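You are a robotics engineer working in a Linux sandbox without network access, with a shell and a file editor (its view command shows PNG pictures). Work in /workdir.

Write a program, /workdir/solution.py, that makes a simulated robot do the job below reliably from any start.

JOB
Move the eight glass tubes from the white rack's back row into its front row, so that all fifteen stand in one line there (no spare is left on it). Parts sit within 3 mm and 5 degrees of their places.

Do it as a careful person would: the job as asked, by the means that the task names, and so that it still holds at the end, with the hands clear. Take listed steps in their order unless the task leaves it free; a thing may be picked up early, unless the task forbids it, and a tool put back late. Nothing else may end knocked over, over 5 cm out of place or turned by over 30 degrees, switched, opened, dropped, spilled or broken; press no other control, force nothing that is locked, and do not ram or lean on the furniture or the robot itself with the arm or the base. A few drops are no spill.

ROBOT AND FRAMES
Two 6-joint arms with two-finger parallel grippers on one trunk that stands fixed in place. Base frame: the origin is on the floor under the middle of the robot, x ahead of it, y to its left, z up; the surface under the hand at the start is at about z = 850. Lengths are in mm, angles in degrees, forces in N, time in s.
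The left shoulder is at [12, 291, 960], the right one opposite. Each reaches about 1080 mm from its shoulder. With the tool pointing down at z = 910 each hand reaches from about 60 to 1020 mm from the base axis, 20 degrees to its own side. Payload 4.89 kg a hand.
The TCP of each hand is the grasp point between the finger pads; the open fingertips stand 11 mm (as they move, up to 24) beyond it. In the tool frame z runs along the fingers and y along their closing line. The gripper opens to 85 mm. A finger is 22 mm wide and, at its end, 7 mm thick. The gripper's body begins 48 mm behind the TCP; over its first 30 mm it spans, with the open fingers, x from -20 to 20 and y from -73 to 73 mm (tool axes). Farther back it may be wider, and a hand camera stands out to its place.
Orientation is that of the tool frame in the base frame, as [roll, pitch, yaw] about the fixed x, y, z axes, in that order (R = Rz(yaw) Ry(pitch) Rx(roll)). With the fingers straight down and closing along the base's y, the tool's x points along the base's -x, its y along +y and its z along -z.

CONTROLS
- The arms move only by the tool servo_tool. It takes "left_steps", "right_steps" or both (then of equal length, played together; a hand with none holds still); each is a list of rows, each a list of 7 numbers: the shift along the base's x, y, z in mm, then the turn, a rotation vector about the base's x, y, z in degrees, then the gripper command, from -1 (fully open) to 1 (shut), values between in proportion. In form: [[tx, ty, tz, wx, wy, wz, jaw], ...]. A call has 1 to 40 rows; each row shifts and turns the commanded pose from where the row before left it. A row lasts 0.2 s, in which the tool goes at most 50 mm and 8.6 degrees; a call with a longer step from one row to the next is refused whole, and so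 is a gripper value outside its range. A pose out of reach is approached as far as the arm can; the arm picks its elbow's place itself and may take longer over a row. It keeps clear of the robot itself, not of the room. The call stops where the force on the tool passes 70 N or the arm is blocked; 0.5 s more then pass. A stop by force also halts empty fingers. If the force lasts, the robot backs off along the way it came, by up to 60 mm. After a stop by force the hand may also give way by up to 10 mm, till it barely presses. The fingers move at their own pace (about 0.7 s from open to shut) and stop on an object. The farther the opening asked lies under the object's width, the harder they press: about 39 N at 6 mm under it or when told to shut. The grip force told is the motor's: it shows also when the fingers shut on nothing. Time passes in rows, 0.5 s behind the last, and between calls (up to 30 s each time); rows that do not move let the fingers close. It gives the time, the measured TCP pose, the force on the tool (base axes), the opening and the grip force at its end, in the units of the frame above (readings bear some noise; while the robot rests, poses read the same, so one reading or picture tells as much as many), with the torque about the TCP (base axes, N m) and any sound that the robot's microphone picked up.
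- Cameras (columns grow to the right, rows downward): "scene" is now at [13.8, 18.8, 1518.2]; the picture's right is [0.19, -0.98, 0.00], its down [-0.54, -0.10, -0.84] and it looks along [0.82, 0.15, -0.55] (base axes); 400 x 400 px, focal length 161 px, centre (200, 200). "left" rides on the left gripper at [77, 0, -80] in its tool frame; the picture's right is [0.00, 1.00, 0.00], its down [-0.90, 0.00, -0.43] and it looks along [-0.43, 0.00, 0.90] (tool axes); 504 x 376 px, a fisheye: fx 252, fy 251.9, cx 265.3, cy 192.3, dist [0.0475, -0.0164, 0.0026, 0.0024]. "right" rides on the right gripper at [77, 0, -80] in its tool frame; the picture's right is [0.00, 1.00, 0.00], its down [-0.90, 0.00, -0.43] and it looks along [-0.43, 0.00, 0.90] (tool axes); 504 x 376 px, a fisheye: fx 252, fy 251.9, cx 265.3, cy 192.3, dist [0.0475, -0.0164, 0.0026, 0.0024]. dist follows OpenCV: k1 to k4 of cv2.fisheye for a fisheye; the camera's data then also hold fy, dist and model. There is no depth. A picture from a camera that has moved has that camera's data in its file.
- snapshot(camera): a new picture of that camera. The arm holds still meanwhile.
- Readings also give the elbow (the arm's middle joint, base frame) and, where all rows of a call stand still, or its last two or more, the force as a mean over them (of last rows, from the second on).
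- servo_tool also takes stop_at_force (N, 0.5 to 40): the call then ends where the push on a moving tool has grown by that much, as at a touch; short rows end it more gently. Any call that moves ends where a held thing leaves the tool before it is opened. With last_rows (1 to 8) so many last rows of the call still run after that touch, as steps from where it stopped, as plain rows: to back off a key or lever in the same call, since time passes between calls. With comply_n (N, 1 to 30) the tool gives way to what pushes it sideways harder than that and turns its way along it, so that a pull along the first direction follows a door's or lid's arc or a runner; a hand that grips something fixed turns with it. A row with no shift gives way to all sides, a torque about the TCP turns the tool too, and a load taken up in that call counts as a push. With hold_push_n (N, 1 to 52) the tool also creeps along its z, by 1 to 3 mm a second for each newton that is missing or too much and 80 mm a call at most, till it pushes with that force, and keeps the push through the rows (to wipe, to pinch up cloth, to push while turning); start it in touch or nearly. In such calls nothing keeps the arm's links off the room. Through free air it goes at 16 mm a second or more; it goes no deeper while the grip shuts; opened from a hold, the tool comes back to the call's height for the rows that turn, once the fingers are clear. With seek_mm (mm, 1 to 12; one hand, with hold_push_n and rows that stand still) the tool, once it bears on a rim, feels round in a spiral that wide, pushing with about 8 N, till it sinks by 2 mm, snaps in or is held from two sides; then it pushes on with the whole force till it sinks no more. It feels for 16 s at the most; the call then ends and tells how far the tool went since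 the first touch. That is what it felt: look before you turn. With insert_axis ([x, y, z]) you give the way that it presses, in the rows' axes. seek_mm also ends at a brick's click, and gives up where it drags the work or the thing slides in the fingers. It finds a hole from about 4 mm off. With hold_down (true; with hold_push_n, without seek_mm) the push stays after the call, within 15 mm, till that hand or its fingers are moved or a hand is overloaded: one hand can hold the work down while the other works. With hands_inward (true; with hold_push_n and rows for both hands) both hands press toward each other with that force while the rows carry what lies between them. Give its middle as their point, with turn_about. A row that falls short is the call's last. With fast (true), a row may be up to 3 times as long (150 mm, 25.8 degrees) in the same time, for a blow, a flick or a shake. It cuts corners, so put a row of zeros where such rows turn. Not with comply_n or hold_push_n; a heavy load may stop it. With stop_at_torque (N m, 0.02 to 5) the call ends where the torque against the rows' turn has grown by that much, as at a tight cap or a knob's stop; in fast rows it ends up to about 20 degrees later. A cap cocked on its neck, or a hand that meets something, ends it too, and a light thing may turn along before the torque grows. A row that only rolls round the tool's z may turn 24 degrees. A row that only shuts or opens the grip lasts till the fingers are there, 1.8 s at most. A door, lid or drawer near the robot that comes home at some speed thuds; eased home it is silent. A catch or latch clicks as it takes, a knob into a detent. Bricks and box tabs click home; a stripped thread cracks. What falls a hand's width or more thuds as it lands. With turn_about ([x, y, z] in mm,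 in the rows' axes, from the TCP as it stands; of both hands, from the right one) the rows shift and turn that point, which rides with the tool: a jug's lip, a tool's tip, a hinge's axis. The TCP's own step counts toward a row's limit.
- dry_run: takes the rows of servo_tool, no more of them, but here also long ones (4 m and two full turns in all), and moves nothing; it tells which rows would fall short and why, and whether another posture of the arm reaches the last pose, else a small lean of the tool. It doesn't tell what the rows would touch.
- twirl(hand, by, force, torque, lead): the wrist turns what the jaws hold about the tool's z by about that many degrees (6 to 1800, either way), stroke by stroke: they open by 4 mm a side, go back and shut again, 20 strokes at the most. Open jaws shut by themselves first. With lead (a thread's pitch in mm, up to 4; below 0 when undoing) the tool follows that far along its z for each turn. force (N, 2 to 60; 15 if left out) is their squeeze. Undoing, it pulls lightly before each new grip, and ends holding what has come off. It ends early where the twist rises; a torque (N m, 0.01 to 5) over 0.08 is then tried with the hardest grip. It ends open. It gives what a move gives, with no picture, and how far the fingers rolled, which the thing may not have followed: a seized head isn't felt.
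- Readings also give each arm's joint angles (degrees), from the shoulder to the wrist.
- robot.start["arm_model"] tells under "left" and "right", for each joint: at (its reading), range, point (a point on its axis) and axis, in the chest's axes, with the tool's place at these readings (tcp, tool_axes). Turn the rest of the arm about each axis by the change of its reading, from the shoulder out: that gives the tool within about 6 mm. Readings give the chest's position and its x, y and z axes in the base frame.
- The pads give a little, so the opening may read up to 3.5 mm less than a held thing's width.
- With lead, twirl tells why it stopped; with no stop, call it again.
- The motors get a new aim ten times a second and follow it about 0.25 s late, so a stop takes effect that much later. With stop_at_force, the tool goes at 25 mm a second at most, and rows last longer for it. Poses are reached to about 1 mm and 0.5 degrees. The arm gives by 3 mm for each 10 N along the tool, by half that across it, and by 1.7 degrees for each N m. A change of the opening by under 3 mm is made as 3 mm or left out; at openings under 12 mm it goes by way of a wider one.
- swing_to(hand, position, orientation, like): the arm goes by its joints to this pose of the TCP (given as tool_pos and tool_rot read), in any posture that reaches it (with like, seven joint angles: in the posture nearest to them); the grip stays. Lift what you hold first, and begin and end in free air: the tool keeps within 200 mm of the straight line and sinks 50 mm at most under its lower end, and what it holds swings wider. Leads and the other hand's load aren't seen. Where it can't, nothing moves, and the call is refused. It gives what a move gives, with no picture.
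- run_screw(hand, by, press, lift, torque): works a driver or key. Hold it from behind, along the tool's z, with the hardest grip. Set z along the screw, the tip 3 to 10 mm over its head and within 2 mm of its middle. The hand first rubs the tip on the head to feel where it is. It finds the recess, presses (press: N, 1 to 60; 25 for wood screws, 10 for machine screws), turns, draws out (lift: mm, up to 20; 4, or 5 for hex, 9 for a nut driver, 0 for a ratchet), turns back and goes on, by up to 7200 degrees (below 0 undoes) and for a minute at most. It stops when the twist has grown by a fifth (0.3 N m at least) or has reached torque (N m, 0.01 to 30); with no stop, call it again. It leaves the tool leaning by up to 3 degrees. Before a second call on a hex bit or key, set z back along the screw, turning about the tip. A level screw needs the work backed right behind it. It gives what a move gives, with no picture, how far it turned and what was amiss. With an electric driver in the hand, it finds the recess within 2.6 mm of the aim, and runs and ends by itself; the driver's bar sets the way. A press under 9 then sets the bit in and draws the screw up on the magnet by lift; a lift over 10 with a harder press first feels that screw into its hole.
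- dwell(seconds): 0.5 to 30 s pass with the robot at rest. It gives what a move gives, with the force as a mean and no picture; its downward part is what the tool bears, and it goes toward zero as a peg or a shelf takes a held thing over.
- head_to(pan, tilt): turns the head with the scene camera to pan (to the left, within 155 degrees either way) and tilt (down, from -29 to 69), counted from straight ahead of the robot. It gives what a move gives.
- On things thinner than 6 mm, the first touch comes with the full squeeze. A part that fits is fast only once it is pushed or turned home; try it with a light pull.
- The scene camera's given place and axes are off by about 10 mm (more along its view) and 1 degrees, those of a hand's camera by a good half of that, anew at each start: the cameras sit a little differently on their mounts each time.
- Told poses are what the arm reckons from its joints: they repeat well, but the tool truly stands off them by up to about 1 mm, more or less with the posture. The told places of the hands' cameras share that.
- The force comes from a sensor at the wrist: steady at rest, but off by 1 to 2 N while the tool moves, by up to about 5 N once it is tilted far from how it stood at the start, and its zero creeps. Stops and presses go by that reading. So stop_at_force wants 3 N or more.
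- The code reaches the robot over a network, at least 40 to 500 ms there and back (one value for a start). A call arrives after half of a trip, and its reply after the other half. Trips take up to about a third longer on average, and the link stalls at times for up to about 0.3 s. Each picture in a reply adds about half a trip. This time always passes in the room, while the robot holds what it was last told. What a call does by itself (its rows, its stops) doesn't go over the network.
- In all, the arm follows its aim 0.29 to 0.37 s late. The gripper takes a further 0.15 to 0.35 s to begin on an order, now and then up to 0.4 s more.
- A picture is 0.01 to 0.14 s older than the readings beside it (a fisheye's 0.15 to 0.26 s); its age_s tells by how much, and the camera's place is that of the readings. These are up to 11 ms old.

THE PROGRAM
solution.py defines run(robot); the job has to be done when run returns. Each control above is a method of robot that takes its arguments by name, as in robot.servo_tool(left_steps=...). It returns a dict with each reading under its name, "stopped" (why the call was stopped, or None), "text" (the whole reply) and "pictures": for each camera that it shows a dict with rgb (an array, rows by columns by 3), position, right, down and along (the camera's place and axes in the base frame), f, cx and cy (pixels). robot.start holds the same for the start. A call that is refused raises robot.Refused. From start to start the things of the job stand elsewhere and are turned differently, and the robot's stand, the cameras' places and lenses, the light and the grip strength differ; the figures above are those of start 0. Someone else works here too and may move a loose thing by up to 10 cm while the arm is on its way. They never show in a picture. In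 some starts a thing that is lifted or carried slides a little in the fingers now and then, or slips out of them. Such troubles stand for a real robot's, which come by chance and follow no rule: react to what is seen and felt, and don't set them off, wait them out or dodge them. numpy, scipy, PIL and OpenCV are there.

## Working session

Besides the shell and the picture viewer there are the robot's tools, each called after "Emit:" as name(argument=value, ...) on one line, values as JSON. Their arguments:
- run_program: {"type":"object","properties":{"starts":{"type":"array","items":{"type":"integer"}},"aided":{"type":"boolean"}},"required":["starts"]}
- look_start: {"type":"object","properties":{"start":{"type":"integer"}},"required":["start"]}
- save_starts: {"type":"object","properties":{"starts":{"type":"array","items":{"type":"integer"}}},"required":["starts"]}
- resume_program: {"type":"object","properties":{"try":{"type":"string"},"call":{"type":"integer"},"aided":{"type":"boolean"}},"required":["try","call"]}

Start 0 reads:
t: 0.0
left_tool_pos: [553.0, 92.5, 1125.0]
left_tool_rot: [-180.0, 0.0, -180.0]
left_wrist_force: [0.0, 0.0, 0.0]
left_torque: [0.0, 0.0, 0.0]
left_gripper_width: 85.1
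left_finger_force: 0.0
left_joint angles: [20.5, 11.4, 0.0, 79.9, 91.4, 90.0, 20.5]
left_elbow: [137.0, 384.2, 1377.0]
right_tool_pos: [529.7, -296.2, 1137.1]
right_tool_rot: [180.0, -0.1, 180.0]
right_wrist_force: [0.0, 0.0, 0.0]
right_torque: [0.0, 0.0, 0.0]
right_gripper_width: 85.1
right_finger_force: 0.1
right_joint angles: [-1.2, -3.3, 0.0, 94.1, 90.7, 90.0, -1.2]
right_elbow: [34.9, -412.0, 1383.8]
chest position: [-0.0, -0.1, 960.0]
chest axes: [[1.0, -0.0002, 0.0], [0.0002, 1.0, 0.0], [0.0, 0.0, 1.0]]
head pan, tilt: [10.7, 33.3]
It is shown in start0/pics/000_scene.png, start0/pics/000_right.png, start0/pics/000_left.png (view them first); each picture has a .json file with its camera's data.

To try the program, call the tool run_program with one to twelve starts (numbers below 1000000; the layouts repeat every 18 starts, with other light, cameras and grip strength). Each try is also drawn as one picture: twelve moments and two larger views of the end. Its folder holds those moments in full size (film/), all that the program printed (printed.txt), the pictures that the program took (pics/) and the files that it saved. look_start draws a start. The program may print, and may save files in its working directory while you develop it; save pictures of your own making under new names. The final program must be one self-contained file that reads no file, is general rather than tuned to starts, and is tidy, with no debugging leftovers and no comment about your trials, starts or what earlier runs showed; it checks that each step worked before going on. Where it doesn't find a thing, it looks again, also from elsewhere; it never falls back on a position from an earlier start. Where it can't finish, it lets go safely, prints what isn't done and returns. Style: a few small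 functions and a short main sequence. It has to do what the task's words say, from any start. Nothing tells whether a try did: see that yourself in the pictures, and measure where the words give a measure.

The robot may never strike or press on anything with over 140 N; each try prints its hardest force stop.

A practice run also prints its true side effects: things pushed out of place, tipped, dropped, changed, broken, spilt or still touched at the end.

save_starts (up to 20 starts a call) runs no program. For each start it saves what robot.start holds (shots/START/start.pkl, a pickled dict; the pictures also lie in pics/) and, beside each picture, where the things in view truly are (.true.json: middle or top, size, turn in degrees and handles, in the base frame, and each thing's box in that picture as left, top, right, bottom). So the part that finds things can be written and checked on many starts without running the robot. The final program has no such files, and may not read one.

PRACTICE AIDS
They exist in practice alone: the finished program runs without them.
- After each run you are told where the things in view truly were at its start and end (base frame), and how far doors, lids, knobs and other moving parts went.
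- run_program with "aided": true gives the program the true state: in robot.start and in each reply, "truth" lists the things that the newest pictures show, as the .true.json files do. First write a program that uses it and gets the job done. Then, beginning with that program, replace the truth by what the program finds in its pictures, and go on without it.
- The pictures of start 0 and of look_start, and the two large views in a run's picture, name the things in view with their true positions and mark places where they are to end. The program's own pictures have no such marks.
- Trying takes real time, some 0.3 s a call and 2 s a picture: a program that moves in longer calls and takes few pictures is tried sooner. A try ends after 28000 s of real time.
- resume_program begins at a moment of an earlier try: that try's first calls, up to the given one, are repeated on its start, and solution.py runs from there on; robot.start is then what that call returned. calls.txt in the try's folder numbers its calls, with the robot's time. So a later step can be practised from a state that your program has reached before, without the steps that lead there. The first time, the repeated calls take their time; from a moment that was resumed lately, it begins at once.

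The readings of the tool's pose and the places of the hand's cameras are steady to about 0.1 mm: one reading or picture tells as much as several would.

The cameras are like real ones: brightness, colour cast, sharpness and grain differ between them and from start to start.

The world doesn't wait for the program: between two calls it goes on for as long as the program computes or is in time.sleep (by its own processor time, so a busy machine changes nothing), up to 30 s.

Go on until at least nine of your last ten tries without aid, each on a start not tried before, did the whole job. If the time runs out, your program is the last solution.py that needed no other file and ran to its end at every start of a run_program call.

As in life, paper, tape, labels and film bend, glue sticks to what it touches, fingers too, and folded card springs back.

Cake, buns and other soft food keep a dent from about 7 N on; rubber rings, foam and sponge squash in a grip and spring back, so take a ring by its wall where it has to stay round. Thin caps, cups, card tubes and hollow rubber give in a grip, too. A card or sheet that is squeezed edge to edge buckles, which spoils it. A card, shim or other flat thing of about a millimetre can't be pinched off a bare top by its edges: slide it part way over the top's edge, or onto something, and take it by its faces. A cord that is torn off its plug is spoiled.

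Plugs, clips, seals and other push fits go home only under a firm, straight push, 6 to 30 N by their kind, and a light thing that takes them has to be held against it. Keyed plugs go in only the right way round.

```bash
cd /workdir; ls -laR . | head -50; cat start0/pics/*.json; nproc; python3 -V; python3 -c "import cv2, scipy, numpy; print(cv2.__version__, scipy.__version__, numpy.__version__)"
```

```text
.:
total 16
drwxr-xr-x  4 agent agent 4096 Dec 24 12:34 .
drwxr-xr-x 22 root  root  4096 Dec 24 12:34 ..
drwxr-xr-x  2 agent agent 4096 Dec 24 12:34 pics
drwxr-xr-x  3 agent agent 4096 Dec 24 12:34 start0

./pics:
total 8
drwxr-xr-x 2 agent agent 4096 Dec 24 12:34 .
drwxr-xr-x 4 agent agent 4096 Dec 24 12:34 ..

./start0:
total 12
drwxr-xr-x 3 agent agent 4096 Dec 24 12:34 .
drwxr-xr-x 4 agent agent 4096 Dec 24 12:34 ..
drwxr-xr-x 2 agent agent 4096 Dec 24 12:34 pics

./start0/pics:
total 776
drwxr-xr-x 2 agent agent   4096 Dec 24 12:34 .
drwxr-xr-x 3 agent agent   4096 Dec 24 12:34 ..
-rw-r--r-- 1 agent agent    270 Jan  1  1970 000_left.json
-rw-r--r-- 1 agent agent 271423 Jan  1  1970 000_left.png
-rw-r--r-- 1 agent agent    270 Jan  1  1970 000_right.json
-rw-r--r-- 1 agent agent 298860 Jan  1  1970 000_right.png
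-rw-r--r-- 1 agent agent    194 Jan  1  1970 000_scene.json
-rw-r--r-- 1 agent agent 199569 Jan  1  1970 000_scene.png
{"position": [475.5, 92.2, 1204.7], "right": [0.0012, 1.0, -0.0006], "down": [0.9029, -0.0008, 0.4299], "along": [0.4299, -0.0011, -0.9029], "f": 252.0, "cx": 265.3, "cy": 192.3, "fy": 251.9, "dist": [0.0475, -0.0164, 0.0026, 0.0024], "model": "fisheye", "age_s": 0.189}{"position": [452.2, -296.5, 1217.0], "right": [0.0008, 1.0, 0.0002], "down": [0.9032, -0.0008, 0.4292], "along": [0.4292, -0.0002, -0.9032], "f": 252.0, "cx": 265.3, "cy": 192.3, "fy": 251.9, "dist": [0.0475, -0.0164, 0.0026, 0.0024], "model": "fisheye", "age_s": 0.21}{"position": [13.8, 18.8, 1518.2], "right": [0.1854, -0.9827, 0.0], "down": [-0.5399, -0.1019, -0.8355], "along": [0.8211, 0.1549, -0.5494], "f": 160.6, "cx": 200.0, "cy": 200.0, "age_s": 0.037}2
Python 3.13.15
4.12.0 1.16.1 2.3.5
```

View /workdir/start0/pics/000_scene.png

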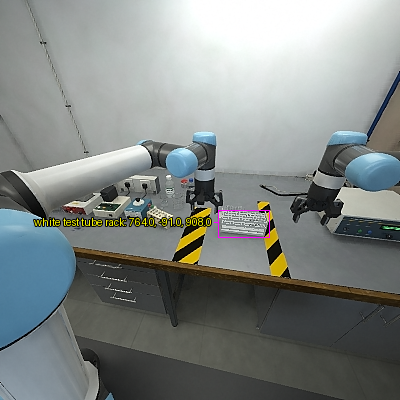

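View /workdir/start0/pics/000_left.png

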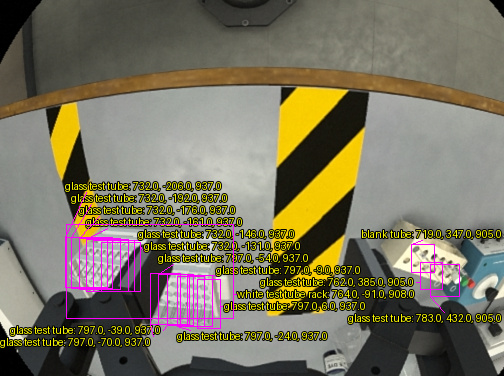

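View /workdir/start0/pics/000_right.png

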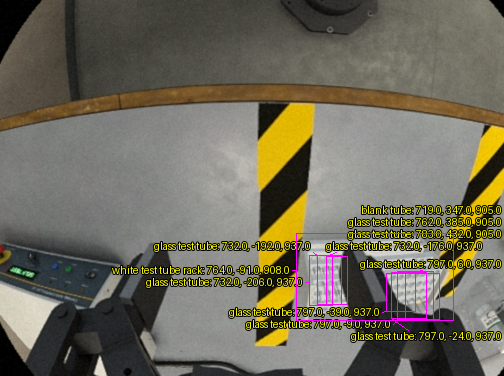

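Emit:
save_starts(starts=[0,1,2,3,4,5,6,7,8,9,10,11,12,13,14,15,16,17])

```text
shots/0: start.pkl, pics/000_scene.true.json, pics/000_right.true.json, pics/000_left.true.json
shots/1: start.pkl, pics/000_scene.true.json, pics/000_right.true.json, pics/000_left.true.json
shots/2: start.pkl, pics/000_scene.true.json, pics/000_right.true.json, pics/000_left.true.json
shots/3: start.pkl, pics/000_scene.true.json, pics/000_right.true.json, pics/000_left.true.json
shots/4: start.pkl, pics/000_scene.true.json, pics/000_right.true.json, pics/000_left.true.json
shots/5: start.pkl, pics/000_scene.true.json, pics/000_right.true.json, pics/000_left.true.json
shots/6: start.pkl, pics/000_scene.true.json, pics/000_right.true.json, pics/000_left.true.json
shots/7: start.pkl, pics/000_scene.true.json, pics/000_right.true.json, pics/000_left.true.json
shots/8: start.pkl, pics/000_scene.true.json, pics/000_right.true.json, pics/000_left.true.json
shots/9: start.pkl, pics/000_scene.true.json, pics/000_right.true.json, pics/000_left.true.json
shots/10: start.pkl, pics/000_scene.true.json, pics/000_right.true.json, pics/000_left.true.json
shots/11: start.pkl, pics/000_scene.true.json, pics/000_right.true.json, pics/000_left.true.json
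shots/12: start.pkl, pics/000_scene.true.json, pics/000_right.true.json, pics/000_left.true.json
shots/13: start.pkl, pics/000_scene.true.json, pics/000_right.true.json, pics/000_left.true.json
shots/14: start.pkl, pics/000_scene.true.json, pics/000_right.true.json, pics/000_left.true.json
shots/15: start.pkl, pics/000_scene.true.json, pics/000_right.true.json, pics/000_left.true.json
shots/16: start.pkl, pics/000_scene.true.json, pics/000_right.true.json, pics/000_left.true.json
shots/17: start.pkl, pics/000_scene.true.json, pics/000_right.true.json, pics/000_left.true.json
```

Emit:
look_start(start=1)

```text
t: 0.0
left_tool_pos: [523.1, 201.4, 1156.2]
left_tool_rot: [180.0, 0.0, 180.0]
left_wrist_force: [0.0, 0.0, 0.0]
left_torque: [0.0, 0.0, 0.0]
left_gripper_width: 85.1
left_finger_force: 0.0
left_joint angles: [10.1, 0.3, 0.0, 87.7, 88.1, 90.0, 10.1]
left_elbow: [60.8, 413.0, 1385.2]
right_tool_pos: [491.0, -271.1, 1188.0]
right_tool_rot: [179.9, -0.1, 179.8]
right_wrist_force: [0.0, 0.0, 0.0]
right_torque: [0.0, 0.0, 0.0]
right_gripper_width: 85.1
right_finger_force: 0.0
right_joint angles: [1.9, -7.2, 0.0, 90.1, 82.8, 89.9, 2.1]
right_elbow: [6.9, -415.0, 1382.0]
chest position: [0.1, 0.0, 960.0]
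chest axes: [[1.0, 0.0, 0.0], [0.0, 1.0, 0.0], [0.0, 0.0, 1.0]]
head pan, tilt: [17.8, 34.7]
pictures: runs/002_start1/pics/000_scene.png, runs/002_start1/pics/000_right.png, runs/002_start1/pics/000_left.png
```

```bash
cd /workdir; ls shots/0 shots/0/pics; for c in scene left right; do echo $c; cat shots/0/pics/000_$c.true.json; echo; done; python3 -c "
import pickle
d=pickle.load(open('shots/0/start.pkl','rb'))
for k,v in d.items():
    if k!='pictures': print(k,':',v)
print(d['pictures']['left'].keys())
"
```

```text
shots/0:
pics
start.pkl

shots/0/pics:
000_left.json
000_left.png
000_left.true.json
000_right.json
000_right.png
000_right.true.json
000_scene.json
000_scene.png
000_scene.true.json
scene
{"time_s": 0.0, "things": [{"name": "glass test tube", "centre": [797.0, 6.0, 937.0], "size": [12.0, 12.0, 100.0], "yaw": -90.0, "tilt": 1, "foot_top_z": [887.0, 988.0]}, {"name": "glass test tube", "centre": [797.0, -9.0, 937.0], "size": [12.0, 12.0, 100.0], "yaw": -90.0, "tilt": 1, "foot_top_z": [887.0, 988.0]}, {"name": "glass test tube", "centre": [797.0, -24.0, 937.0], "size": [12.0, 12.0, 100.0], "yaw": -90.0, "tilt": 1, "foot_top_z": [887.0, 988.0]}, {"name": "glass test tube", "centre": [797.0, -39.0, 937.0], "size": [12.0, 12.0, 100.0], "yaw": -90.0, "tilt": 1, "foot_top_z": [887.0, 988.0]}, {"name": "glass test tube", "centre": [797.0, -54.0, 937.0], "size": [12.0, 12.0, 100.0], "yaw": -90.0, "tilt": 1, "foot_top_z": [887.0, 988.0]}, {"name": "glass test tube", "centre": [797.0, -70.0, 937.0], "size": [12.0, 12.0, 100.0], "yaw": -90.0, "tilt": 1, "foot_top_z": [887.0, 988.0]}, {"name": "glass test tube", "centre": [732.0, -131.0, 937.0], "size": [12.0, 12.0, 100.0], "yaw": -90.0, "tilt": 1, "foot_top_z": [887.0, 988.0]}, {"name": "glass test tube", "centre":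 [732.0, -146.0, 937.0], "size": [12.0, 12.0, 100.0], "yaw": -90.0, "tilt": 1, "foot_top_z": [887.0, 988.0]}, {"name": "glass test tube", "centre": [732.0, -161.0, 937.0], "size": [12.0, 12.0, 100.0], "yaw": -90.0, "tilt": 1, "foot_top_z": [887.0, 988.0]}, {"name": "glass test tube", "centre": [732.0, -176.0, 937.0], "size": [12.0, 12.0, 100.0], "yaw": -90.0, "tilt": 1, "foot_top_z": [887.0, 988.0]}, {"name": "glass test tube", "centre": [732.0, -192.0, 937.0], "size": [12.0, 12.0, 100.0], "yaw": -90.0, "tilt": 1, "foot_top_z": [887.0, 988.0]}, {"name": "glass test tube", "centre": [732.0, -206.0, 937.0], "size": [12.0, 12.0, 100.0], "yaw": -90.0, "tilt": 1, "foot_top_z": [887.0, 988.0]}, {"name": "glass test tube", "centre": [783.0, 432.0, 905.0], "size": [12.0, 12.0, 100.0], "yaw": -113.0, "tilt": 1, "foot_top_z": [855.0, 955.0]}, {"name": "glass test tube", "centre": [762.0, 385.0, 905.0], "size": [12.0, 12.0, 100.0], "yaw": -113.0, "tilt": 1, "foot_top_z": [855.0, 955.0]}, {"name": "white test tube rack", "centre": [764.0, -91.0, 908.0], "size": [268.0, 86.0, 116.0], "yaw": -90.0, "tilt": 0, "foot_top_z": [850.0, 966.0], "box": [218, 210, 269, 237]}, {"name": "blank tube", "centre": [719.0, 347.0, 905.0], "size": [12.0, 12.0, 100.0], "yaw": -113.0, "tilt": 1, "foot_top_z": [855.0, 955.0]}]}
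left
{"time_s": 0.0, "things": [{"name": "glass test tube", "centre": [797.0, 6.0, 937.0], "size": [12.0, 12.0, 100.0], "yaw": -90.0, "tilt": 1, "foot_top_z": [887.0, 988.0], "box": [197, 279, 220, 328]}, {"name": "glass test tube", "centre": [797.0, -9.0, 937.0], "size": [12.0, 12.0, 100.0], "yaw": -90.0, "tilt": 1, "foot_top_z": [887.0, 988.0], "box": [187, 275, 212, 326]}, {"name": "glass test tube", "centre": [797.0, -24.0, 937.0], "size": [12.0, 12.0, 100.0], "yaw": -90.0, "tilt": 1, "foot_top_z": [887.0, 988.0], "box": [177, 276, 204, 326]}, {"name": "glass test tube", "centre": [797.0, -39.0, 937.0], "size": [12.0, 12.0, 100.0], "yaw": -90.0, "tilt": 1, "foot_top_z": [887.0, 988.0], "box": [167, 274, 193, 325]}, {"name": "glass test tube", "centre": [797.0, -54.0, 937.0], "size": [12.0, 12.0, 100.0], "yaw": -90.0, "tilt": 1, "foot_top_z": [887.0, 988.0], "box": [158, 274, 189, 324]}, {"name": "glass test tube", "centre": [797.0, -70.0, 937.0], "size": [12.0, 12.0, 100.0], "yaw": -90.0, "tilt": 1, "foot_top_z": [887.0, 988.0], "box": [150, 273, 180, 324]}, {"name": "glass test tube", "centre": [732.0, -131.0, 937.0], "size": [12.0, 12.0, 100.0], "yaw": -90.0, "tilt": 1, "foot_top_z": [887.0, 988.0], "box": [101, 242, 140, 291]}, {"name": "glass test tube", "centre": [732.0, -146.0, 937.0], "size": [12.0, 12.0, 100.0], "yaw": -90.0, "tilt": 1, "foot_top_z": [887.0, 988.0], "box": [93, 240, 134, 291]}, {"name": "glass test tube", "centre": [732.0, -161.0, 937.0], "size": [12.0, 12.0, 100.0], "yaw": -90.0, "tilt": 1, "foot_top_z": [887.0, 988.0], "box": [86, 239, 128, 291]}, {"name": "glass test tube", "centre": [732.0, -176.0, 937.0], "size": [12.0, 12.0, 100.0], "yaw": -90.0, "tilt": 1, "foot_top_z": [887.0, 988.0], "box": [79, 238, 120, 289]}, {"name": "glass test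 tube", "centre": [732.0, -192.0, 937.0], "size": [12.0, 12.0, 100.0], "yaw": -90.0, "tilt": 1, "foot_top_z": [887.0, 988.0], "box": [71, 237, 112, 288]}, {"name": "glass test tube", "centre": [732.0, -206.0, 937.0], "size": [12.0, 12.0, 100.0], "yaw": -90.0, "tilt": 1, "foot_top_z": [887.0, 988.0], "box": [65, 237, 107, 287]}, {"name": "glass test tube", "centre": [783.0, 432.0, 905.0], "size": [12.0, 12.0, 100.0], "yaw": -113.0, "tilt": 1, "foot_top_z": [855.0, 955.0], "box": [430, 264, 459, 296]}, {"name": "glass test tube", "centre": [762.0, 385.0, 905.0], "size": [12.0, 12.0, 100.0], "yaw": -113.0, "tilt": 1, "foot_top_z": [855.0, 955.0], "box": [420, 262, 442, 289]}, {"name": "white test tube rack", "centre": [764.0, -91.0, 908.0], "size": [268.0, 86.0, 116.0], "yaw": -90.0, "tilt": 0, "foot_top_z": [850.0, 966.0], "box": [66, 224, 233, 318]}, {"name": "blank tube", "centre": [719.0, 347.0, 905.0], "size": [12.0, 12.0, 100.0], "yaw": -113.0, "tilt": 1, "foot_top_z": [855.0, 955.0], "box": [411, 244, 434, 272]}]}
right
{"time_s": 0.0, "things": [{"name": "glass test tube", "centre": [797.0, 6.0, 937.0], "size": [12.0, 12.0, 100.0], "yaw": -90.0, "tilt": 1, "foot_top_z": [887.0, 988.0], "box": [405, 273, 439, 319]}, {"name": "glass test tube", "centre": [797.0, -9.0, 937.0], "size": [12.0, 12.0, 100.0], "yaw": -90.0, "tilt": 1, "foot_top_z": [887.0, 988.0], "box": [397, 271, 433, 319]}, {"name": "glass test tube", "centre": [797.0, -24.0, 937.0], "size": [12.0, 12.0, 100.0], "yaw": -90.0, "tilt": 1, "foot_top_z": [887.0, 988.0], "box": [391, 272, 426, 318]}, {"name": "glass test tube", "centre": [797.0, -39.0, 937.0], "size": [12.0, 12.0, 100.0], "yaw": -90.0, "tilt": 1, "foot_top_z": [887.0, 988.0], "box": [386, 273, 415, 311]}, {"name": "glass test tube", "centre":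 [797.0, -54.0, 937.0], "size": [12.0, 12.0, 100.0], "yaw": -90.0, "tilt": 1, "foot_top_z": [887.0, 988.0]}, {"name": "glass test tube", "centre": [797.0, -70.0, 937.0], "size": [12.0, 12.0, 100.0], "yaw": -90.0, "tilt": 1, "foot_top_z": [887.0, 988.0]}, {"name": "glass test tube", "centre": [732.0, -131.0, 937.0], "size": [12.0, 12.0, 100.0], "yaw": -90.0, "tilt": 1, "foot_top_z": [887.0, 988.0]}, {"name": "glass test tube", "centre": [732.0, -146.0, 937.0], "size": [12.0, 12.0, 100.0], "yaw": -90.0, "tilt": 1, "foot_top_z": [887.0, 988.0]}, {"name": "glass test tube", "centre": [732.0, -161.0, 937.0], "size": [12.0, 12.0, 100.0], "yaw": -90.0, "tilt": 1, "foot_top_z": [887.0, 988.0]}, {"name": "glass test tube", "centre": [732.0, -176.0, 937.0], "size": [12.0, 12.0, 100.0], "yaw": -90.0, "tilt": 1, "foot_top_z": [887.0, 988.0], "box": [326, 256, 347, 304]}, {"name": "glass test tube", "centre": [732.0, -192.0, 937.0], "size": [12.0, 12.0, 100.0], "yaw": -90.0, "tilt": 1, "foot_top_z": [887.0, 988.0], "box": [317, 255, 341, 304]}, {"name": "glass test tube", "centre": [732.0, -206.0, 937.0], "size": [12.0, 12.0, 100.0], "yaw": -90.0, "tilt": 1, "foot_top_z": [887.0, 988.0], "box": [309, 255, 332, 305]}, {"name": "glass test tube", "centre": [783.0, 432.0, 905.0], "size": [12.0, 12.0, 100.0], "yaw": -113.0, "tilt": 1, "foot_top_z": [855.0, 955.0], "box": [517, 239, 549, 275]}, {"name": "glass test tube", "centre": [762.0, 385.0, 905.0], "size": [12.0, 12.0, 100.0], "yaw": -113.0, "tilt": 1, "foot_top_z": [855.0, 955.0], "box": [521, 244, 543, 269]}, {"name": "white test tube rack", "centre": [764.0, -91.0, 908.0], "size": [268.0, 86.0, 116.0], "yaw": -90.0, "tilt": 0, "foot_top_z": [850.0, 966.0], "box": [296, 233, 453, 320]}, {"name": "blank tube", "centre": [719.0, 347.0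, 905.0], "size": [12.0, 12.0, 100.0], "yaw": -113.0, "tilt": 1, "foot_top_z": [855.0, 955.0], "box": [525, 233, 543, 255]}]}
stopped : None
text : t: 0.0
left_tool_pos: [553.0, 92.5, 1125.0]
left_tool_rot: [-180.0, 0.0, -180.0]
left_wrist_force: [0.0, 0.0, 0.0]
left_torque: [0.0, 0.0, 0.0]
left_gripper_width: 85.1
left_finger_force: 0.0
left_joint angles: [20.5, 11.4, 0.0, 79.9, 91.4, 90.0, 20.5]
left_elbow: [137.0, 384.2, 1377.0]
right_tool_pos: [529.7, -296.2, 1137.1]
right_tool_rot: [180.0, -0.1, 180.0]
right_wrist_force: [0.0, 0.0, 0.0]
right_torque: [0.0, 0.0, 0.0]
right_gripper_width: 85.1
right_finger_force: 0.1
right_joint angles: [-1.2, -3.3, 0.0, 94.1, 90.7, 90.0, -1.2]
right_elbow: [34.9, -412.0, 1383.8]
chest position: [-0.0, -0.1, 960.0]
chest axes: [[1.0, -0.0002, 0.0], [0.0002, 1.0, 0.0], [0.0, 0.0, 1.0]]
head pan, tilt: [10.7, 33.3]
t : 0.0
left_tool_pos : [553.0, 92.5, 1125.0]
left_tool_rot : [-180.0, 0.0, -180.0]
left_wrist_force : [0.0, 0.0, 0.0]
left_torque : [0.0, 0.0, 0.0]
left_gripper_width : 85.1
left_finger_force : 0.0
left_joint angles : [20.5, 11.4, 0.0, 79.9, 91.4, 90.0, 20.5]
left_elbow : [137.0, 384.2, 1377.0]
right_tool_pos : [529.7, -296.2, 1137.1]
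right_tool_rot : [180.0, -0.1, 180.0]
right_wrist_force : [0.0, 0.0, 0.0]
right_torque : [0.0, 0.0, 0.0]
right_gripper_width : 85.1
right_finger_force : 0.1
right_joint angles : [-1.2, -3.3, 0.0, 94.1, 90.7, 90.0, -1.2]
right_elbow : [34.9, -412.0, 1383.8]
chest position : [-0.0, -0.1, 960.0]
chest axes : [[1.0, -0.0002, 0.0], [0.0002, 1.0, 0.0], [0.0, 0.0, 1.0]]
head pan, tilt : [10.7, 33.3]
arm_model : {'left': {'at': [20.49, 11.44, 0.0, 79.94, 91.4, 89.98, 20.51], 'range': [[-170.0, 170.0], [-95.0, 112.0], [0.0, 0.0], [2.0, 164.0], [-66.0, 273.0], [-170.0, 170.0], [-175.0, 175.0]], 'point': [[60.0, 420.0, 0.0], [11.7, 290.7, 0.0], [11.7, 290.7, 0.0], [136.5, 383.9, 416.6], [503.6, 246.7, 407.1], [459.1, 127.8, 407.1], [552.8, 92.7, 307.1]], 'axis': [[0.0, 0.0, -1.0], [0.3501, 0.9367, 0.0], [0.0, 0.0, 0.0], [0.3501, 0.9367, 0.0], [-0.3501, -0.9367, 0.0], [0.9367, -0.3501, 0.0003], [-0.0002, 0.0004, 1.0]], 'slides': [False, False, False, False, False, False, False], 'tcp': [552.9, 92.7, 165.1], 'tool_axes': [[-1.0, -0.0002, -0.0002], [-0.0002, 1.0, -0.0004], [0.0002, -0.0004, -1.0]]}, 'right': {'at': [-1.22, -3.33, 0.0, 94.08, 90.69, 90.0, -1.25], 'range': [[-170.0, 170.0], [-95.0, 112.0], [0.0, 0.0], [2.0, 164.0], [-66.0, 273.0], [-170.0, 170.0], [-175.0, 175.0]], 'point': [[60.0, -420.0, 0.0], [62.9, -282.0, 0.0], [62.9, -282.0, 0.0], [35.5, -412.5, 424.3], [427.3, -420.8, 419.2], [430.0, -293.8, 419.2], [529.9, -296.0, 319.1]], 'axis': [[0.0, 0.0, 1.0], [0.0212, 0.9998, 0.0], [0.0, 0.0, 0.0], [0.0212, 0.9998, 0.0], [-0.0212, -0.9998, 0.0], [-0.9998, 0.0212, 0.001], [-0.001, 0.0, -1.0]], 'slides': [False, False, False, False, False, False, False], 'tcp': [529.8, -296.0, 177.0], 'tool_axes': [[-1.0, -0.0005, 0.001], [-0.0005, 1.0, 0.0], [-0.001, 0.0, -1.0]]}}
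dict_keys(['position', 'right', 'down', 'along', 'f', 'cx', 'cy', 'fy', 'dist', 'model', 'age_s', 'rgb'])
```

View /workdir/runs/002_start1/pics/000_scene.png

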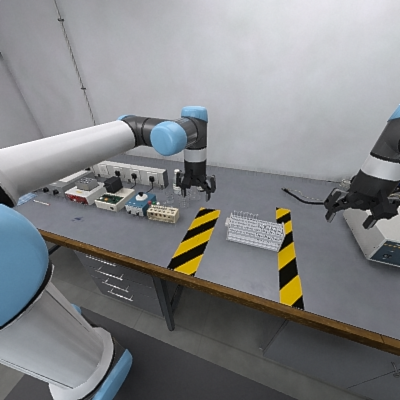

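```bash
cd /workdir; cat > layouts.py <<'E'
import json,pickle,numpy as np
for s in range(18):
    d=pickle.load(open(f'shots/{s}/start.pkl','rb'))
    th={}
    for c in ['scene','left','right']:
        for t in json.load(open(f'shots/{s}/pics/000_{c}.true.json'))['things']:
            th[(t['name'],tuple(t['centre']))]=t
    rack=[t for t in th.values() if 'white' in t['name']][0]
    a=np.radians(rack['yaw']); u=np.array([np.cos(a),np.sin(a)]); v=np.array([-u[1],u[0]])
    print(s,rack['centre'],rack['size'],rack['yaw'],rack['foot_top_z'],'L',d['left_tool_pos'],'R',d['right_tool_pos'],d['head pan, tilt'], set(t['name'] for t in th.values()))
    o=[]
    for t in th.values():
        if t is rack: continue
        r=np.array(t['centre'][:2])-rack['centre'][:2]
        o.append((round(r@v),round(r@u),t['centre'][2],t['tilt']))
    print('   ',' '.join('(%d,%d,%d,%d)'%x for x in sorted(o,key=lambda x:x[1])))
E
python3 layouts.py
```

```text
0 [764.0, -91.0, 908.0] [268.0, 86.0, 116.0] -90.0 [850.0, 966.0] L [553.0, 92.5, 1125.0] R [529.7, -296.2, 1137.1] [10.7, 33.3] {'glass test tube', 'white test tube rack', 'blank tube'}
    (19,-523,905,1) (-2,-476,905,1) (-45,-438,905,1) (33,-97,937,1) (33,-82,937,1) (33,-67,937,1) (33,-52,937,1) (33,-37,937,1) (33,-21,937,1) (-32,40,937,1) (-32,55,937,1) (-32,70,937,1) (-32,85,937,1) (-32,101,937,1) (-32,115,937,1)Traceback (most recent call last):
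  File "/workdir/layouts.py", line 8, in <module>
    rack=[t for t in th.values() if 'white' in t['name']][0]
         ~~~~~~~~~~~~~~~~~~~~~~~~~~~~~~~~~~~~~~~~~~~~~~~~^^^
IndexError: list index out of range
```

```bash
cd /workdir; python3 -c "
from PIL import Image
import numpy as np
W=Image.new('RGB',(6*300,3*300))
for s in range(18):
    im=Image.open(f'shots/{s}/pics/000_scene.png').crop((120,130,370,380-60)).resize((300,228),Image.LANCZOS)
    W.paste(im,((s%6)*300,(s//6)*228))
W.crop((0,0,1800,684)).save('m.png')
"
```

```text
(no output)
```

View /workdir/m.png

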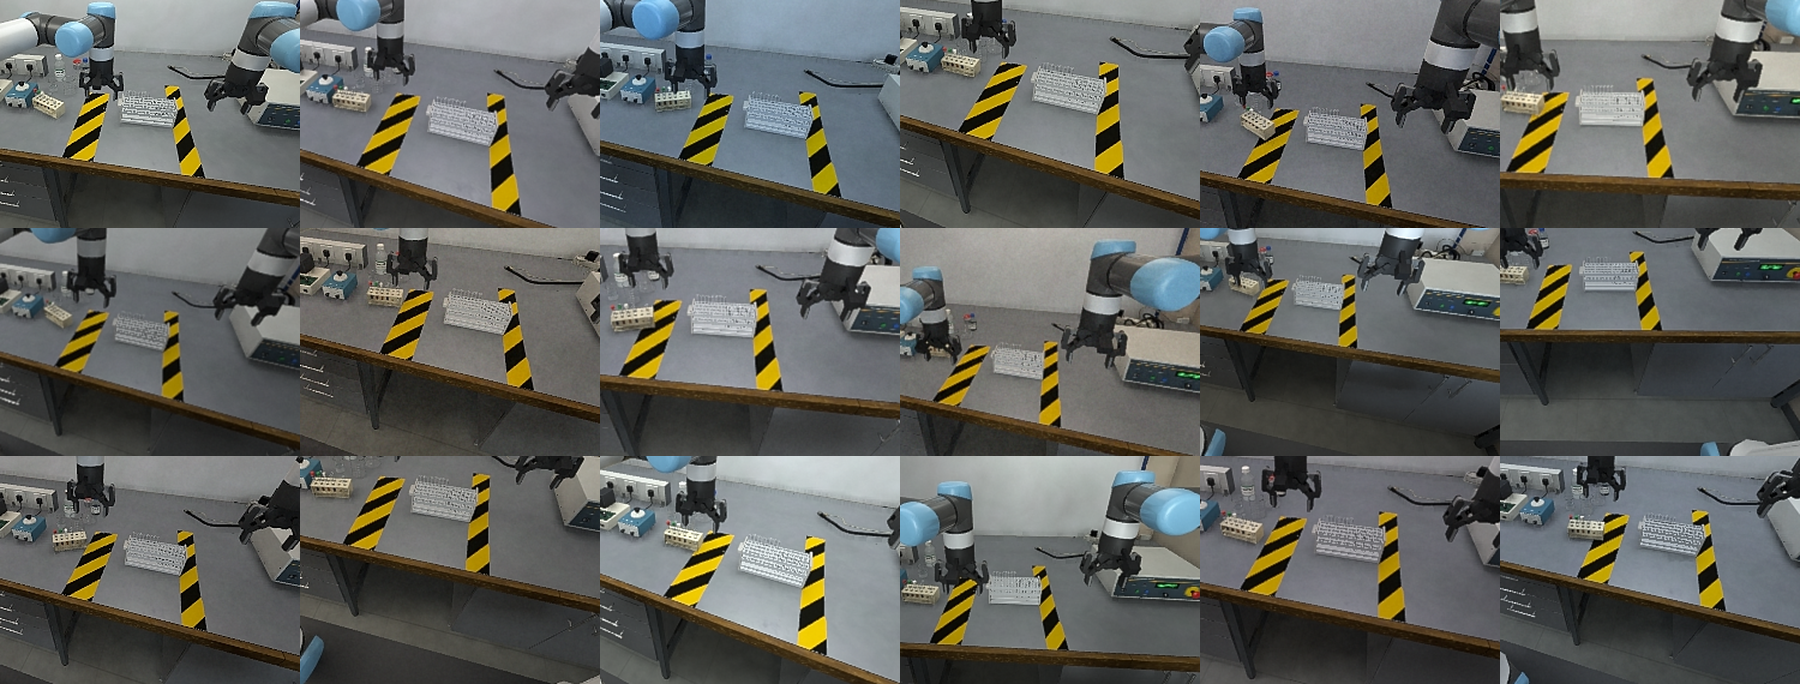

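```bash
cd /workdir; cat > layouts.py <<'E'
import json,pickle,numpy as np
for s in range(18):
    d=pickle.load(open(f'shots/{s}/start.pkl','rb'))
    th={}
    for c in ['scene','left','right']:
        for t in json.load(open(f'shots/{s}/pics/000_{c}.true.json'))['things']:
            th[(t['name'],tuple(t['centre']))]=t
    rack=[t for t in th.values() if 'white' in t['name']]
    if not rack:
        print(s,'no rack',[ (t['name'],t['centre']) for t in th.values()]); continue
    rack=rack[0]
    a=np.radians(rack['yaw']); u=np.array([np.cos(a),np.sin(a)]); v=np.array([-u[1],u[0]])
    print(s,rack['centre'],rack['size'],rack['yaw'],rack['foot_top_z'],'L',d['left_tool_pos'],'R',d['right_tool_pos'],d['head pan, tilt'], set(t['name'] for t in th.values()))
    o=[]
    for t in th.values():
        if t is rack: continue
        r=np.array(t['centre'][:2])-rack['centre'][:2]
        o.append((round(r@v),round(r@u),t['centre'][2],t['tilt']))
    print('   ',' '.join('(%d,%d,%d,%d)'%x for x in sorted(o,key=lambda x:x[1])))
E
python3 layouts.py; cat shots/1/pics/000_scene.true.json | head -c 1500
```

```text
0 [764.0, -91.0, 908.0] [268.0, 86.0, 116.0] -90.0 [850.0, 966.0] L [553.0, 92.5, 1125.0] R [529.7, -296.2, 1137.1] [10.7, 33.3] {'white test tube rack', 'glass test tube', 'blank tube'}
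    (19,-523,905,1) (-2,-476,905,1) (-45,-438,905,1) (33,-97,937,1) (33,-82,937,1) (33,-67,937,1) (33,-52,937,1) (33,-37,937,1) (33,-21,937,1) (-32,40,937,1) (-32,55,937,1) (-32,70,937,1) (-32,85,937,1) (-32,101,937,1) (-32,115,937,1)
1 no rack [('glass test tube', [697.0, 57.0, 937.0]), ('glass test tube', [697.0, 41.0, 937.0]), ('glass test tube', [697.0, 26.0, 937.0]), ('glass test tube', [697.0, 11.0, 937.0]), ('glass test tube', [697.0, -4.0, 937.0]), ('glass test tube', [697.0, -20.0, 937.0]), ('glass test tube', [697.0, -35.0, 937.0]), ('glass test tube', [697.0, -50.0, 937.0]), ('glass test tube', [632.0, -65.0, 937.0]), ('glass test tube', [632.0, -80.0, 937.0]), ('glass test tube', [632.0, -95.0, 937.0]), ('glass test tube', [632.0, -111.0, 937.0]), ('glass test tube', [632.0, -126.0, 937.0]), ('glass test tube', [632.0, -141.0, 937.0]), ('glass test tube', [633.0, -156.0, 937.0]), ('glass test tube', [685.0, 497.0, 905.0])]
2 no rack [('glass test tube', [847.0, 6.0, 937.0]), ('glass test tube', [847.0, -9.0, 937.0]), ('glass test tube', [847.0, -24.0, 937.0]), ('glass test tube', [847.0, -39.0, 937.0]), ('glass test tube', [847.0, -54.0, 937.0]), ('glass test tube', [847.0, -70.0, 937.0]), ('glass test tube', [847.0, -85.0, 937.0]), ('glass test tube', [782.0, -115.0, 937.0]), ('glass test tube', [782.0, -131.0, 937.0]), ('glass test tube', [782.0, -146.0, 937.0]), ('glass test tube', [782.0, -161.0, 937.0]), ('glass test tube', [782.0, -176.0, 937.0]), ('glass test tube', [782.0, -192.0, 937.0]), ('glass test tube', [782.0, -206.0, 937.0]), ('glass test tube', [846.0, 368.0, 905.0]), ('tube stopper', [812.0, 381.0, 957.0])]
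3 no rack [('glass test tube', [747.0, 106.0, 937.0]), ('glass test tube', [747.0, 91.0, 937.0]), ('glass test tube', [747.0, 76.0, 937.0]), ('glass test tube', [747.0, 61.0, 937.0]), ('glass test tube', [747.0, 46.0, 937.0]), ('glass test tube', [747.0, 30.0, 937.0]), ('glass test tube', [747.0, 0.0, 937.0]), ('glass test tube', [682.0, -15.0, 937.0]), ('glass test tube', [682.0, -31.0, 937.0]), ('glass test tube', [682.0, -46.0, 937.0]), ('glass test tube', [682.0, -61.0, 937.0]), ('glass test tube', [682.0, -76.0, 937.0]), ('glass test tube', [682.0, -92.0, 937.0]), ('glass test tube', [682.0, -106.0, 937.0]), ('glass test tube', [783.0, 528.0, 905.0]), ('glass test tube', [781.0, 476.0, 905.0])]
4 no rack [('glass test tube', [797.0, 30.0, 937.0]), ('glass test tube', [797.0, 15.0, 937.0]), ('glass test tube', [797.0, 0.0, 937.0]), ('glass test tube', [732.0, -15.0, 937.0]), ('glass test tube', [732.0, -31.0, 937.0]), ('glass test tube', [732.0, -46.0, 937.0]), ('glass test tube', [732.0, -61.0, 937.0]), ('glass test tube', [732.0, -76.0, 937.0]), ('glass test tube', [732.0, -92.0, 937.0]), ('glass test tube', [732.0, -106.0, 937.0]), ('glass test tube', [785.0, 395.0, 905.0]), ('glass test tube', [762.0, 348.0, 905.0]), ('tube stopper', [752.0, 384.0, 957.0]), ('blank tube', [716.0, 314.0, 905.0]), ('tube stopper', [763.0, 407.0, 957.0]), ('sample tube', [740.0, 360.0, 905.0])]
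5 no rack [('glass test tube', [847.0, 106.0, 937.0]), ('glass test tube', [847.0, 91.0, 937.0]), ('glass test tube', [847.0, 76.0, 937.0]), ('glass test tube', [847.0, 61.0, 937.0]), ('glass test tube', [847.0, 46.0, 937.0]), ('glass test tube', [847.0, 30.0, 937.0]), ('glass test tube', [847.0, 15.0, 937.0]), ('glass test tube', [847.0, 0.0, 937.0]), ('glass test tube', [782.0, -76.0, 937.0]), ('glass test tube', [782.0, -92.0, 937.0]), ('glass test tube', [782.0, -106.0, 937.0]), ('glass test tube', [877.0, 366.0, 905.0])]
6 no rack [('glass test tube', [747.0, 106.0, 937.0]), ('glass test tube', [747.0, 91.0, 937.0]), ('glass test tube', [747.0, 76.0, 937.0]), ('glass test tube', [747.0, 61.0, 937.0]), ('glass test tube', [747.0, 46.0, 937.0]), ('glass test tube', [747.0, 30.0, 937.0]), ('glass test tube', [747.0, 15.0, 937.0]), ('glass test tube', [747.0, 0.0, 937.0]), ('glass test tube', [682.0, -15.0, 937.0]), ('glass test tube', [682.0, -31.0, 937.0]), ('glass test tube', [682.0, -46.0, 937.0]), ('glass test tube', [682.0, -61.0, 937.0]), ('glass test tube', [682.0, -76.0, 937.0]), ('glass test tube', [682.0, -92.0, 937.0]), ('glass test tube', [682.0, -106.0, 937.0]), ('glass test tube', [765.0, 498.0, 905.0])]
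7 no rack [('glass test tube', [797.0, 6.0, 937.0]), ('glass test tube', [797.0, -9.0, 937.0]), ('glass test tube', [797.0, -24.0, 937.0]), ('glass test tube', [797.0, -39.0, 937.0]), ('glass test tube', [797.0, -54.0, 937.0]), ('glass test tube', [797.0, -70.0, 937.0]), ('glass test tube', [797.0, -85.0, 937.0]), ('glass test tube', [797.0, -100.0, 937.0]), ('glass test tube', [732.0, -115.0, 937.0]), ('glass test tube', [732.0, -131.0, 937.0]), ('glass test tube', [732.0, -146.0, 937.0]), ('glass test tube', [732.0, -161.0, 937.0]), ('glass test tube', [732.0, -176.0, 937.0]), ('glass test tube', [732.0, -192.0, 937.0]), ('glass test tube', [732.0, -206.0, 937.0]), ('glass test tube', [804.0, 362.0, 905.0])]
8 no rack [('glass test tube', [797.0, 106.0, 937.0]), ('glass test tube', [797.0, 91.0, 937.0]), ('glass test tube', [797.0, 76.0, 937.0]), ('glass test tube', [732.0, -15.0, 937.0]), ('glass test tube', [732.0, -31.0, 937.0]), ('glass test tube', [732.0, -46.0, 937.0]), ('glass test tube', [732.0, -61.0, 937.0]), ('glass test tube', [732.0, -76.0, 937.0]), ('glass test tube', [732.0, -92.0, 937.0]), ('glass test tube', [732.0, -106.0, 937.0]), ('glass test tube', [751.0, 413.0, 905.0]), ('glass test tube', [766.0, 363.0, 905.0]), ('tube stopper', [734.0, 382.0, 957.0]), ('tube stopper', [726.0, 407.0, 957.0]), ('tube stopper', [719.0, 432.0, 957.0]), ('blank tube', [756.0, 307.0, 905.0])]
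9 no rack [('glass test tube', [847.0, 206.0, 937.0]), ('glass test tube', [847.0, 191.0, 937.0]), ('glass test tube', [847.0, 176.0, 937.0]), ('glass test tube', [847.0, 161.0, 937.0]), ('glass test tube', [847.0, 146.0, 937.0]), ('glass test tube', [847.0, 130.0, 937.0]), ('glass test tube', [847.0, 115.0, 937.0]), ('glass test tube', [847.0, 100.0, 937.0]), ('glass test tube', [782.0, 69.0, 937.0]), ('glass test tube', [782.0, 54.0, 937.0]), ('glass test tube', [782.0, 39.0, 937.0]), ('glass test tube', [782.0, 24.0, 937.0]), ('glass test tube', [782.0, 8.0, 937.0]), ('glass test tube', [783.0, -6.0, 937.0])]
10 no rack [('glass test tube', [847.0, 156.0, 937.0]), ('glass test tube', [847.0, 141.0, 937.0]), ('glass test tube', [847.0, 126.0, 937.0]), ('glass test tube', [847.0, 111.0, 937.0]), ('glass test tube', [847.0, 96.0, 937.0]), ('glass test tube', [847.0, 80.0, 937.0]), ('glass test tube', [847.0, 65.0, 937.0]), ('glass test tube', [847.0, 50.0, 937.0]), ('glass test tube', [782.0, 35.0, 937.0]), ('glass test tube', [782.0, 19.0, 937.0]), ('glass test tube', [782.0, 4.0, 937.0]), ('glass test tube', [782.0, -11.0, 937.0]), ('glass test tube', [782.0, -26.0, 937.0]), ('glass test tube', [782.0, -42.0, 937.0]), ('glass test tube', [783.0, -56.0, 937.0]), ('blank tube', [822.0, 431.0, 905.0])]
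11 no rack [('glass test tube', [847.0, 56.0, 937.0]), ('glass test tube', [847.0, 41.0, 937.0]), ('glass test tube', [782.0, -65.0, 937.0]), ('glass test tube', [782.0, -81.0, 937.0]), ('glass test tube', [782.0, -96.0, 937.0]), ('glass test tube', [782.0, -111.0, 937.0]), ('glass test tube', [782.0, -126.0, 937.0]), ('glass test tube', [782.0, -142.0, 937.0]), ('glass test tube', [782.0, -156.0, 937.0]), ('glass test tube', [875.0, 483.0, 905.0]), ('blank tube', [841.0, 382.0, 905.0]), ('tube stopper', [848.0, 461.0, 957.0]), ('sample tube', [846.0, 434.0, 905.0]), ('tube stopper', [851.0, 487.0, 957.0]), ('sample tube', [848.0, 460.0, 905.0])]
12 no rack [('glass test tube', [747.0, 56.0, 937.0]), ('glass test tube', [747.0, 41.0, 937.0]), ('glass test tube', [747.0, 26.0, 937.0]), ('glass test tube', [747.0, 11.0, 937.0]), ('glass test tube', [747.0, -20.0, 937.0]), ('glass test tube', [747.0, -35.0, 937.0]), ('glass test tube', [747.0, -50.0, 937.0]), ('glass test tube', [682.0, -65.0, 937.0]), ('glass test tube', [682.0, -81.0, 937.0]), ('glass test tube', [682.0, -96.0, 937.0]), ('glass test tube', [682.0, -111.0, 937.0]), ('glass test tube', [682.0, -126.0, 937.0]), ('glass test tube', [682.0, -142.0, 937.0]), ('glass test tube', [682.0, -156.0, 937.0]), ('glass test tube', [746.0, 367.0, 905.0]), ('tube stopper', [712.0, 379.0, 957.0])]
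13 no rack [('glass test tube', [747.0, 106.0, 937.0]), ('glass test tube', [747.0, 91.0, 937.0]), ('glass test tube', [747.0, 76.0, 937.0]), ('glass test tube', [747.0, 61.0, 937.0]), ('glass test tube', [747.0, 46.0, 937.0]), ('glass test tube', [747.0, 30.0, 937.0]), ('glass test tube', [747.0, 15.0, 937.0]), ('glass test tube', [747.0, 0.0, 937.0]), ('glass test tube', [682.0, -15.0, 937.0]), ('glass test tube', [682.0, -31.0, 937.0]), ('glass test tube', [682.0, -46.0, 937.0]), ('glass test tube', [682.0, -61.0, 937.0]), ('glass test tube', [682.0, -76.0, 937.0]), ('glass test tube', [682.0, -92.0, 937.0]), ('glass test tube', [682.0, -106.0, 937.0]), ('glass test tube', [721.0, 488.0, 905.0])]
14 no rack [('glass test tube', [747.0, 106.0, 937.0]), ('glass test tube', [747.0, 91.0, 937.0]), ('glass test tube', [747.0, 76.0, 937.0]), ('glass test tube', [747.0, 61.0, 937.0]), ('glass test tube', [747.0, 46.0, 937.0]), ('glass test tube', [747.0, 30.0, 937.0]), ('glass test tube', [682.0, -15.0, 937.0]), ('glass test tube', [682.0, -31.0, 937.0]), ('glass test tube', [682.0, -46.0, 937.0]), ('glass test tube', [682.0, -61.0, 937.0]), ('glass test tube', [682.0, -76.0, 937.0]), ('glass test tube', [682.0, -92.0, 937.0]), ('glass test tube', [682.0, -106.0, 937.0]), ('glass test tube', [754.0, 446.0, 905.0]), ('glass test tube', [756.0, 393.0, 905.0]), ('tube stopper', [730.0, 420.0, 957.0])]
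15 no rack [('glass test tube', [847.0, 56.0, 937.0]), ('glass test tube', [847.0, 41.0, 937.0]), ('glass test tube', [847.0, 26.0, 937.0]), ('glass test tube', [847.0, 11.0, 937.0]), ('glass test tube', [847.0, -4.0, 937.0]), ('glass test tube', [847.0, -20.0, 937.0]), ('glass test tube', [847.0, -35.0, 937.0]), ('glass test tube', [847.0, -50.0, 937.0]), ('glass test tube', [782.0, -65.0, 937.0]), ('glass test tube', [782.0, -81.0, 937.0]), ('glass test tube', [782.0, -96.0, 937.0]), ('glass test tube', [782.0, -111.0, 937.0]), ('glass test tube', [782.0, -126.0, 937.0]), ('glass test tube', [782.0, -142.0, 937.0]), ('glass test tube', [782.0, -156.0, 937.0]), ('glass test tube', [802.0, 460.0, 905.0])]
16 no rack [('glass test tube', [797.0, 106.0, 937.0]), ('glass test tube', [797.0, 91.0, 937.0]), ('glass test tube', [797.0, 76.0, 937.0]), ('glass test tube', [797.0, 61.0, 937.0]), ('glass test tube', [797.0, 46.0, 937.0]), ('glass test tube', [797.0, 30.0, 937.0]), ('glass test tube', [797.0, 15.0, 937.0]), ('glass test tube', [797.0, 0.0, 937.0]), ('glass test tube', [732.0, -15.0, 937.0]), ('glass test tube', [732.0, -31.0, 937.0]), ('glass test tube', [732.0, -61.0, 937.0]), ('glass test tube', [732.0, -76.0, 937.0]), ('glass test tube', [732.0, -92.0, 937.0]), ('glass test tube', [732.0, -106.0, 937.0]), ('glass test tube', [783.0, 484.0, 905.0]), ('glass test tube', [776.0, 433.0, 905.0])]
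17 no rack [('glass test tube', [747.0, -70.0, 937.0]), ('glass test tube', [747.0, -85.0, 937.0]), ('glass test tube', [747.0, -100.0, 937.0]), ('glass test tube', [682.0, -115.0, 937.0]), ('glass test tube', [682.0, -130.0, 937.0]), ('glass test tube', [682.0, -145.0, 937.0]), ('glass test tube', [682.0, -161.0, 937.0]), ('glass test tube', [682.0, -176.0, 937.0]), ('glass test tube', [682.0, -191.0, 937.0]), ('glass test tube', [683.0, -206.0, 937.0]), ('glass test tube', [698.0, 320.0, 905.0]), ('glass test tube', [705.0, 269.0, 905.0]), ('tube stopper', [676.0, 292.0, 957.0]), ('tube stopper', [673.0, 318.0, 957.0]), ('tube stopper', [669.0, 344.0, 957.0]), ('blank tube', [687.0, 214.0, 905.0])]
{"time_s": 0.0, "things": [{"name": "glass test tube", "centre": [697.0, 57.0, 937.0], "size": [12.0, 12.0, 100.0], "yaw": -90.0, "tilt": 1, "foot_top_z": [887.0, 988.0]}, {"name": "glass test tube", "centre": [697.0, 41.0, 937.0], "size": [12.0, 12.0, 100.0], "yaw": -90.0, "tilt": 1, "foot_top_z": [887.0, 988.0]}, {"name": "glass test tube", "centre": [697.0, 26.0, 937.0], "size": [12.0, 12.0, 100.0], "yaw": -90.0, "tilt": 1, "foot_top_z": [887.0, 988.0]}, {"name": "glass test tube", "centre": [697.0, 11.0, 937.0], "size": [12.0, 12.0, 100.0], "yaw": -90.0, "tilt": 1, "foot_top_z": [887.0, 988.0]}, {"name": "glass test tube", "centre": [697.0, -4.0, 937.0], "size": [12.0, 12.0, 100.0], "yaw": -90.0, "tilt": 1, "foot_top_z": [887.0, 988.0]}, {"name": "glass test tube", "centre": [697.0, -20.0, 937.0], "size": [12.0, 12.0, 100.0], "yaw": -90.0, "tilt": 1, "foot_top_z": [887.0, 988.0]}, {"name": "glass test tube", "centre": [697.0, -35.0, 937.0], "size": [12.0, 12.0, 100.0], "yaw": -90.0, "tilt": 1, "foot_top_z": [887.0, 988.0]}, {"name": "glass test tube", "centre": [697.0, -50.0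, 937.0], "size": [12.0, 12.0, 100.0], "yaw": -90.0, "tilt": 1, "foot_top_z": [887.0, 988.0]}, {"name": "glass test tube", "centre": [632.0, -65.0, 937.0], "size": [12.0, 12.0, 100.0], "yaw": -90.0, "tilt": 1, "foot_top_z": [887.0, 988.0]}, {"name": "glass test tube", "centre": [632.0, -80.0, 937.0], "size": [12.0, 12.0, 100.0], "yaw": -90.0, "tilt": 1, "foot_top_z": [887.0, 988.0]}, {"name": "glass te
```

```bash
cd /workdir; mkdir -p dev; cat > dev/base.py <<'E'
import numpy as np, pickle, json
from scipy.spatial.transform import Rotation as Rot

class Arm:
    def __init__(s, robot, side):
        s.robot=robot; s.side=side; s.last=robot.start; s.jaw=-1.0
    @property
    def pos(s): return np.array(s.last[s.side+'_tool_pos'],float)
    @property
    def rot(s): return Rot.from_euler('xyz',s.last[s.side+'_tool_rot'],degrees=True)
    def go(s,pos=None,rot=None,jaw=None,step=40,turn=8,rest=0,**kw):
        if jaw is not None: s.jaw=jaw
        d=np.zeros(3) if pos is None else np.array(pos,float)-s.pos
        w=np.zeros(3) if rot is None else (rot*s.rot.inv()).as_rotvec(degrees=True)
        n=int(max(1,np.ceil(np.linalg.norm(d)/step),np.ceil(np.linalg.norm(w)/turn)))
        rows=[[*map(float,d/n),*map(float,w/n),s.jaw]]*n+[[0,0,0,0,0,0,s.jaw]]*rest
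        while rows:
            s.last=s.robot.servo_tool(**{s.side+'_steps':rows[:40]},**kw); rows=rows[40:]
        return s.last
def down(yaw,lean=0):
    return Rot.from_euler('z',yaw,degrees=True)*Rot.from_euler('xyz',[180,0,180],degrees=True)*Rot.from_euler('y',lean,degrees=True)
E
cat dev/base.py > solution.py; cat >> solution.py <<'E'
def run(robot):
    T=[t for t in robot.start['truth'] if 'glass' in t['name'] and t['centre'][2]>930] if isinstance(robot.start['truth'],list) else None
    print(type(robot.start['truth']))
    c=np.array([764,-91,0.])
    R=Arm(robot,'right'); L=Arm(robot,'left')
    log=[]
    def snap(cam):
        r=robot.snapshot(camera=cam); log.append(r); print(r['text']); print(list(r['pictures']))
    r=L.go([500,300,1150]); print(r['text'], list(r['pictures']))
    R.go(c+[0,0,1130]); snap('right')
    R.go(c+[60,0,1100],down(0,25)); snap('right')
    R.go(c+[40,40,1030],down(0,0)); snap('right')
    R.go(c+[-40,40,1030],down(0,0)); snap('right')
    R.go(c+[33,97,1040],down(90,0)); snap('right')
    R.go(c+[33,97,1010],down(90,0),jaw=0.4); snap('right')
    R.go(c+[33,97,1040],down(0,0));
    R.go(c+[33,97,1040],down(-90,0)); snap('right')
    R.go(c+[33,97,1010],down(-90,0)); snap('right')
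    R.go(c+[-33,20,1010],down(-90,0)); snap('right')
    R.go(c+[-33,20,1100],down(0,0),jaw=-1); 
    R.go(c+[-100,20,980],down(0,-40)); snap('right')
    pickle.dump(log,open('log.pkl','wb'))
E
```

```text
(no output)
```

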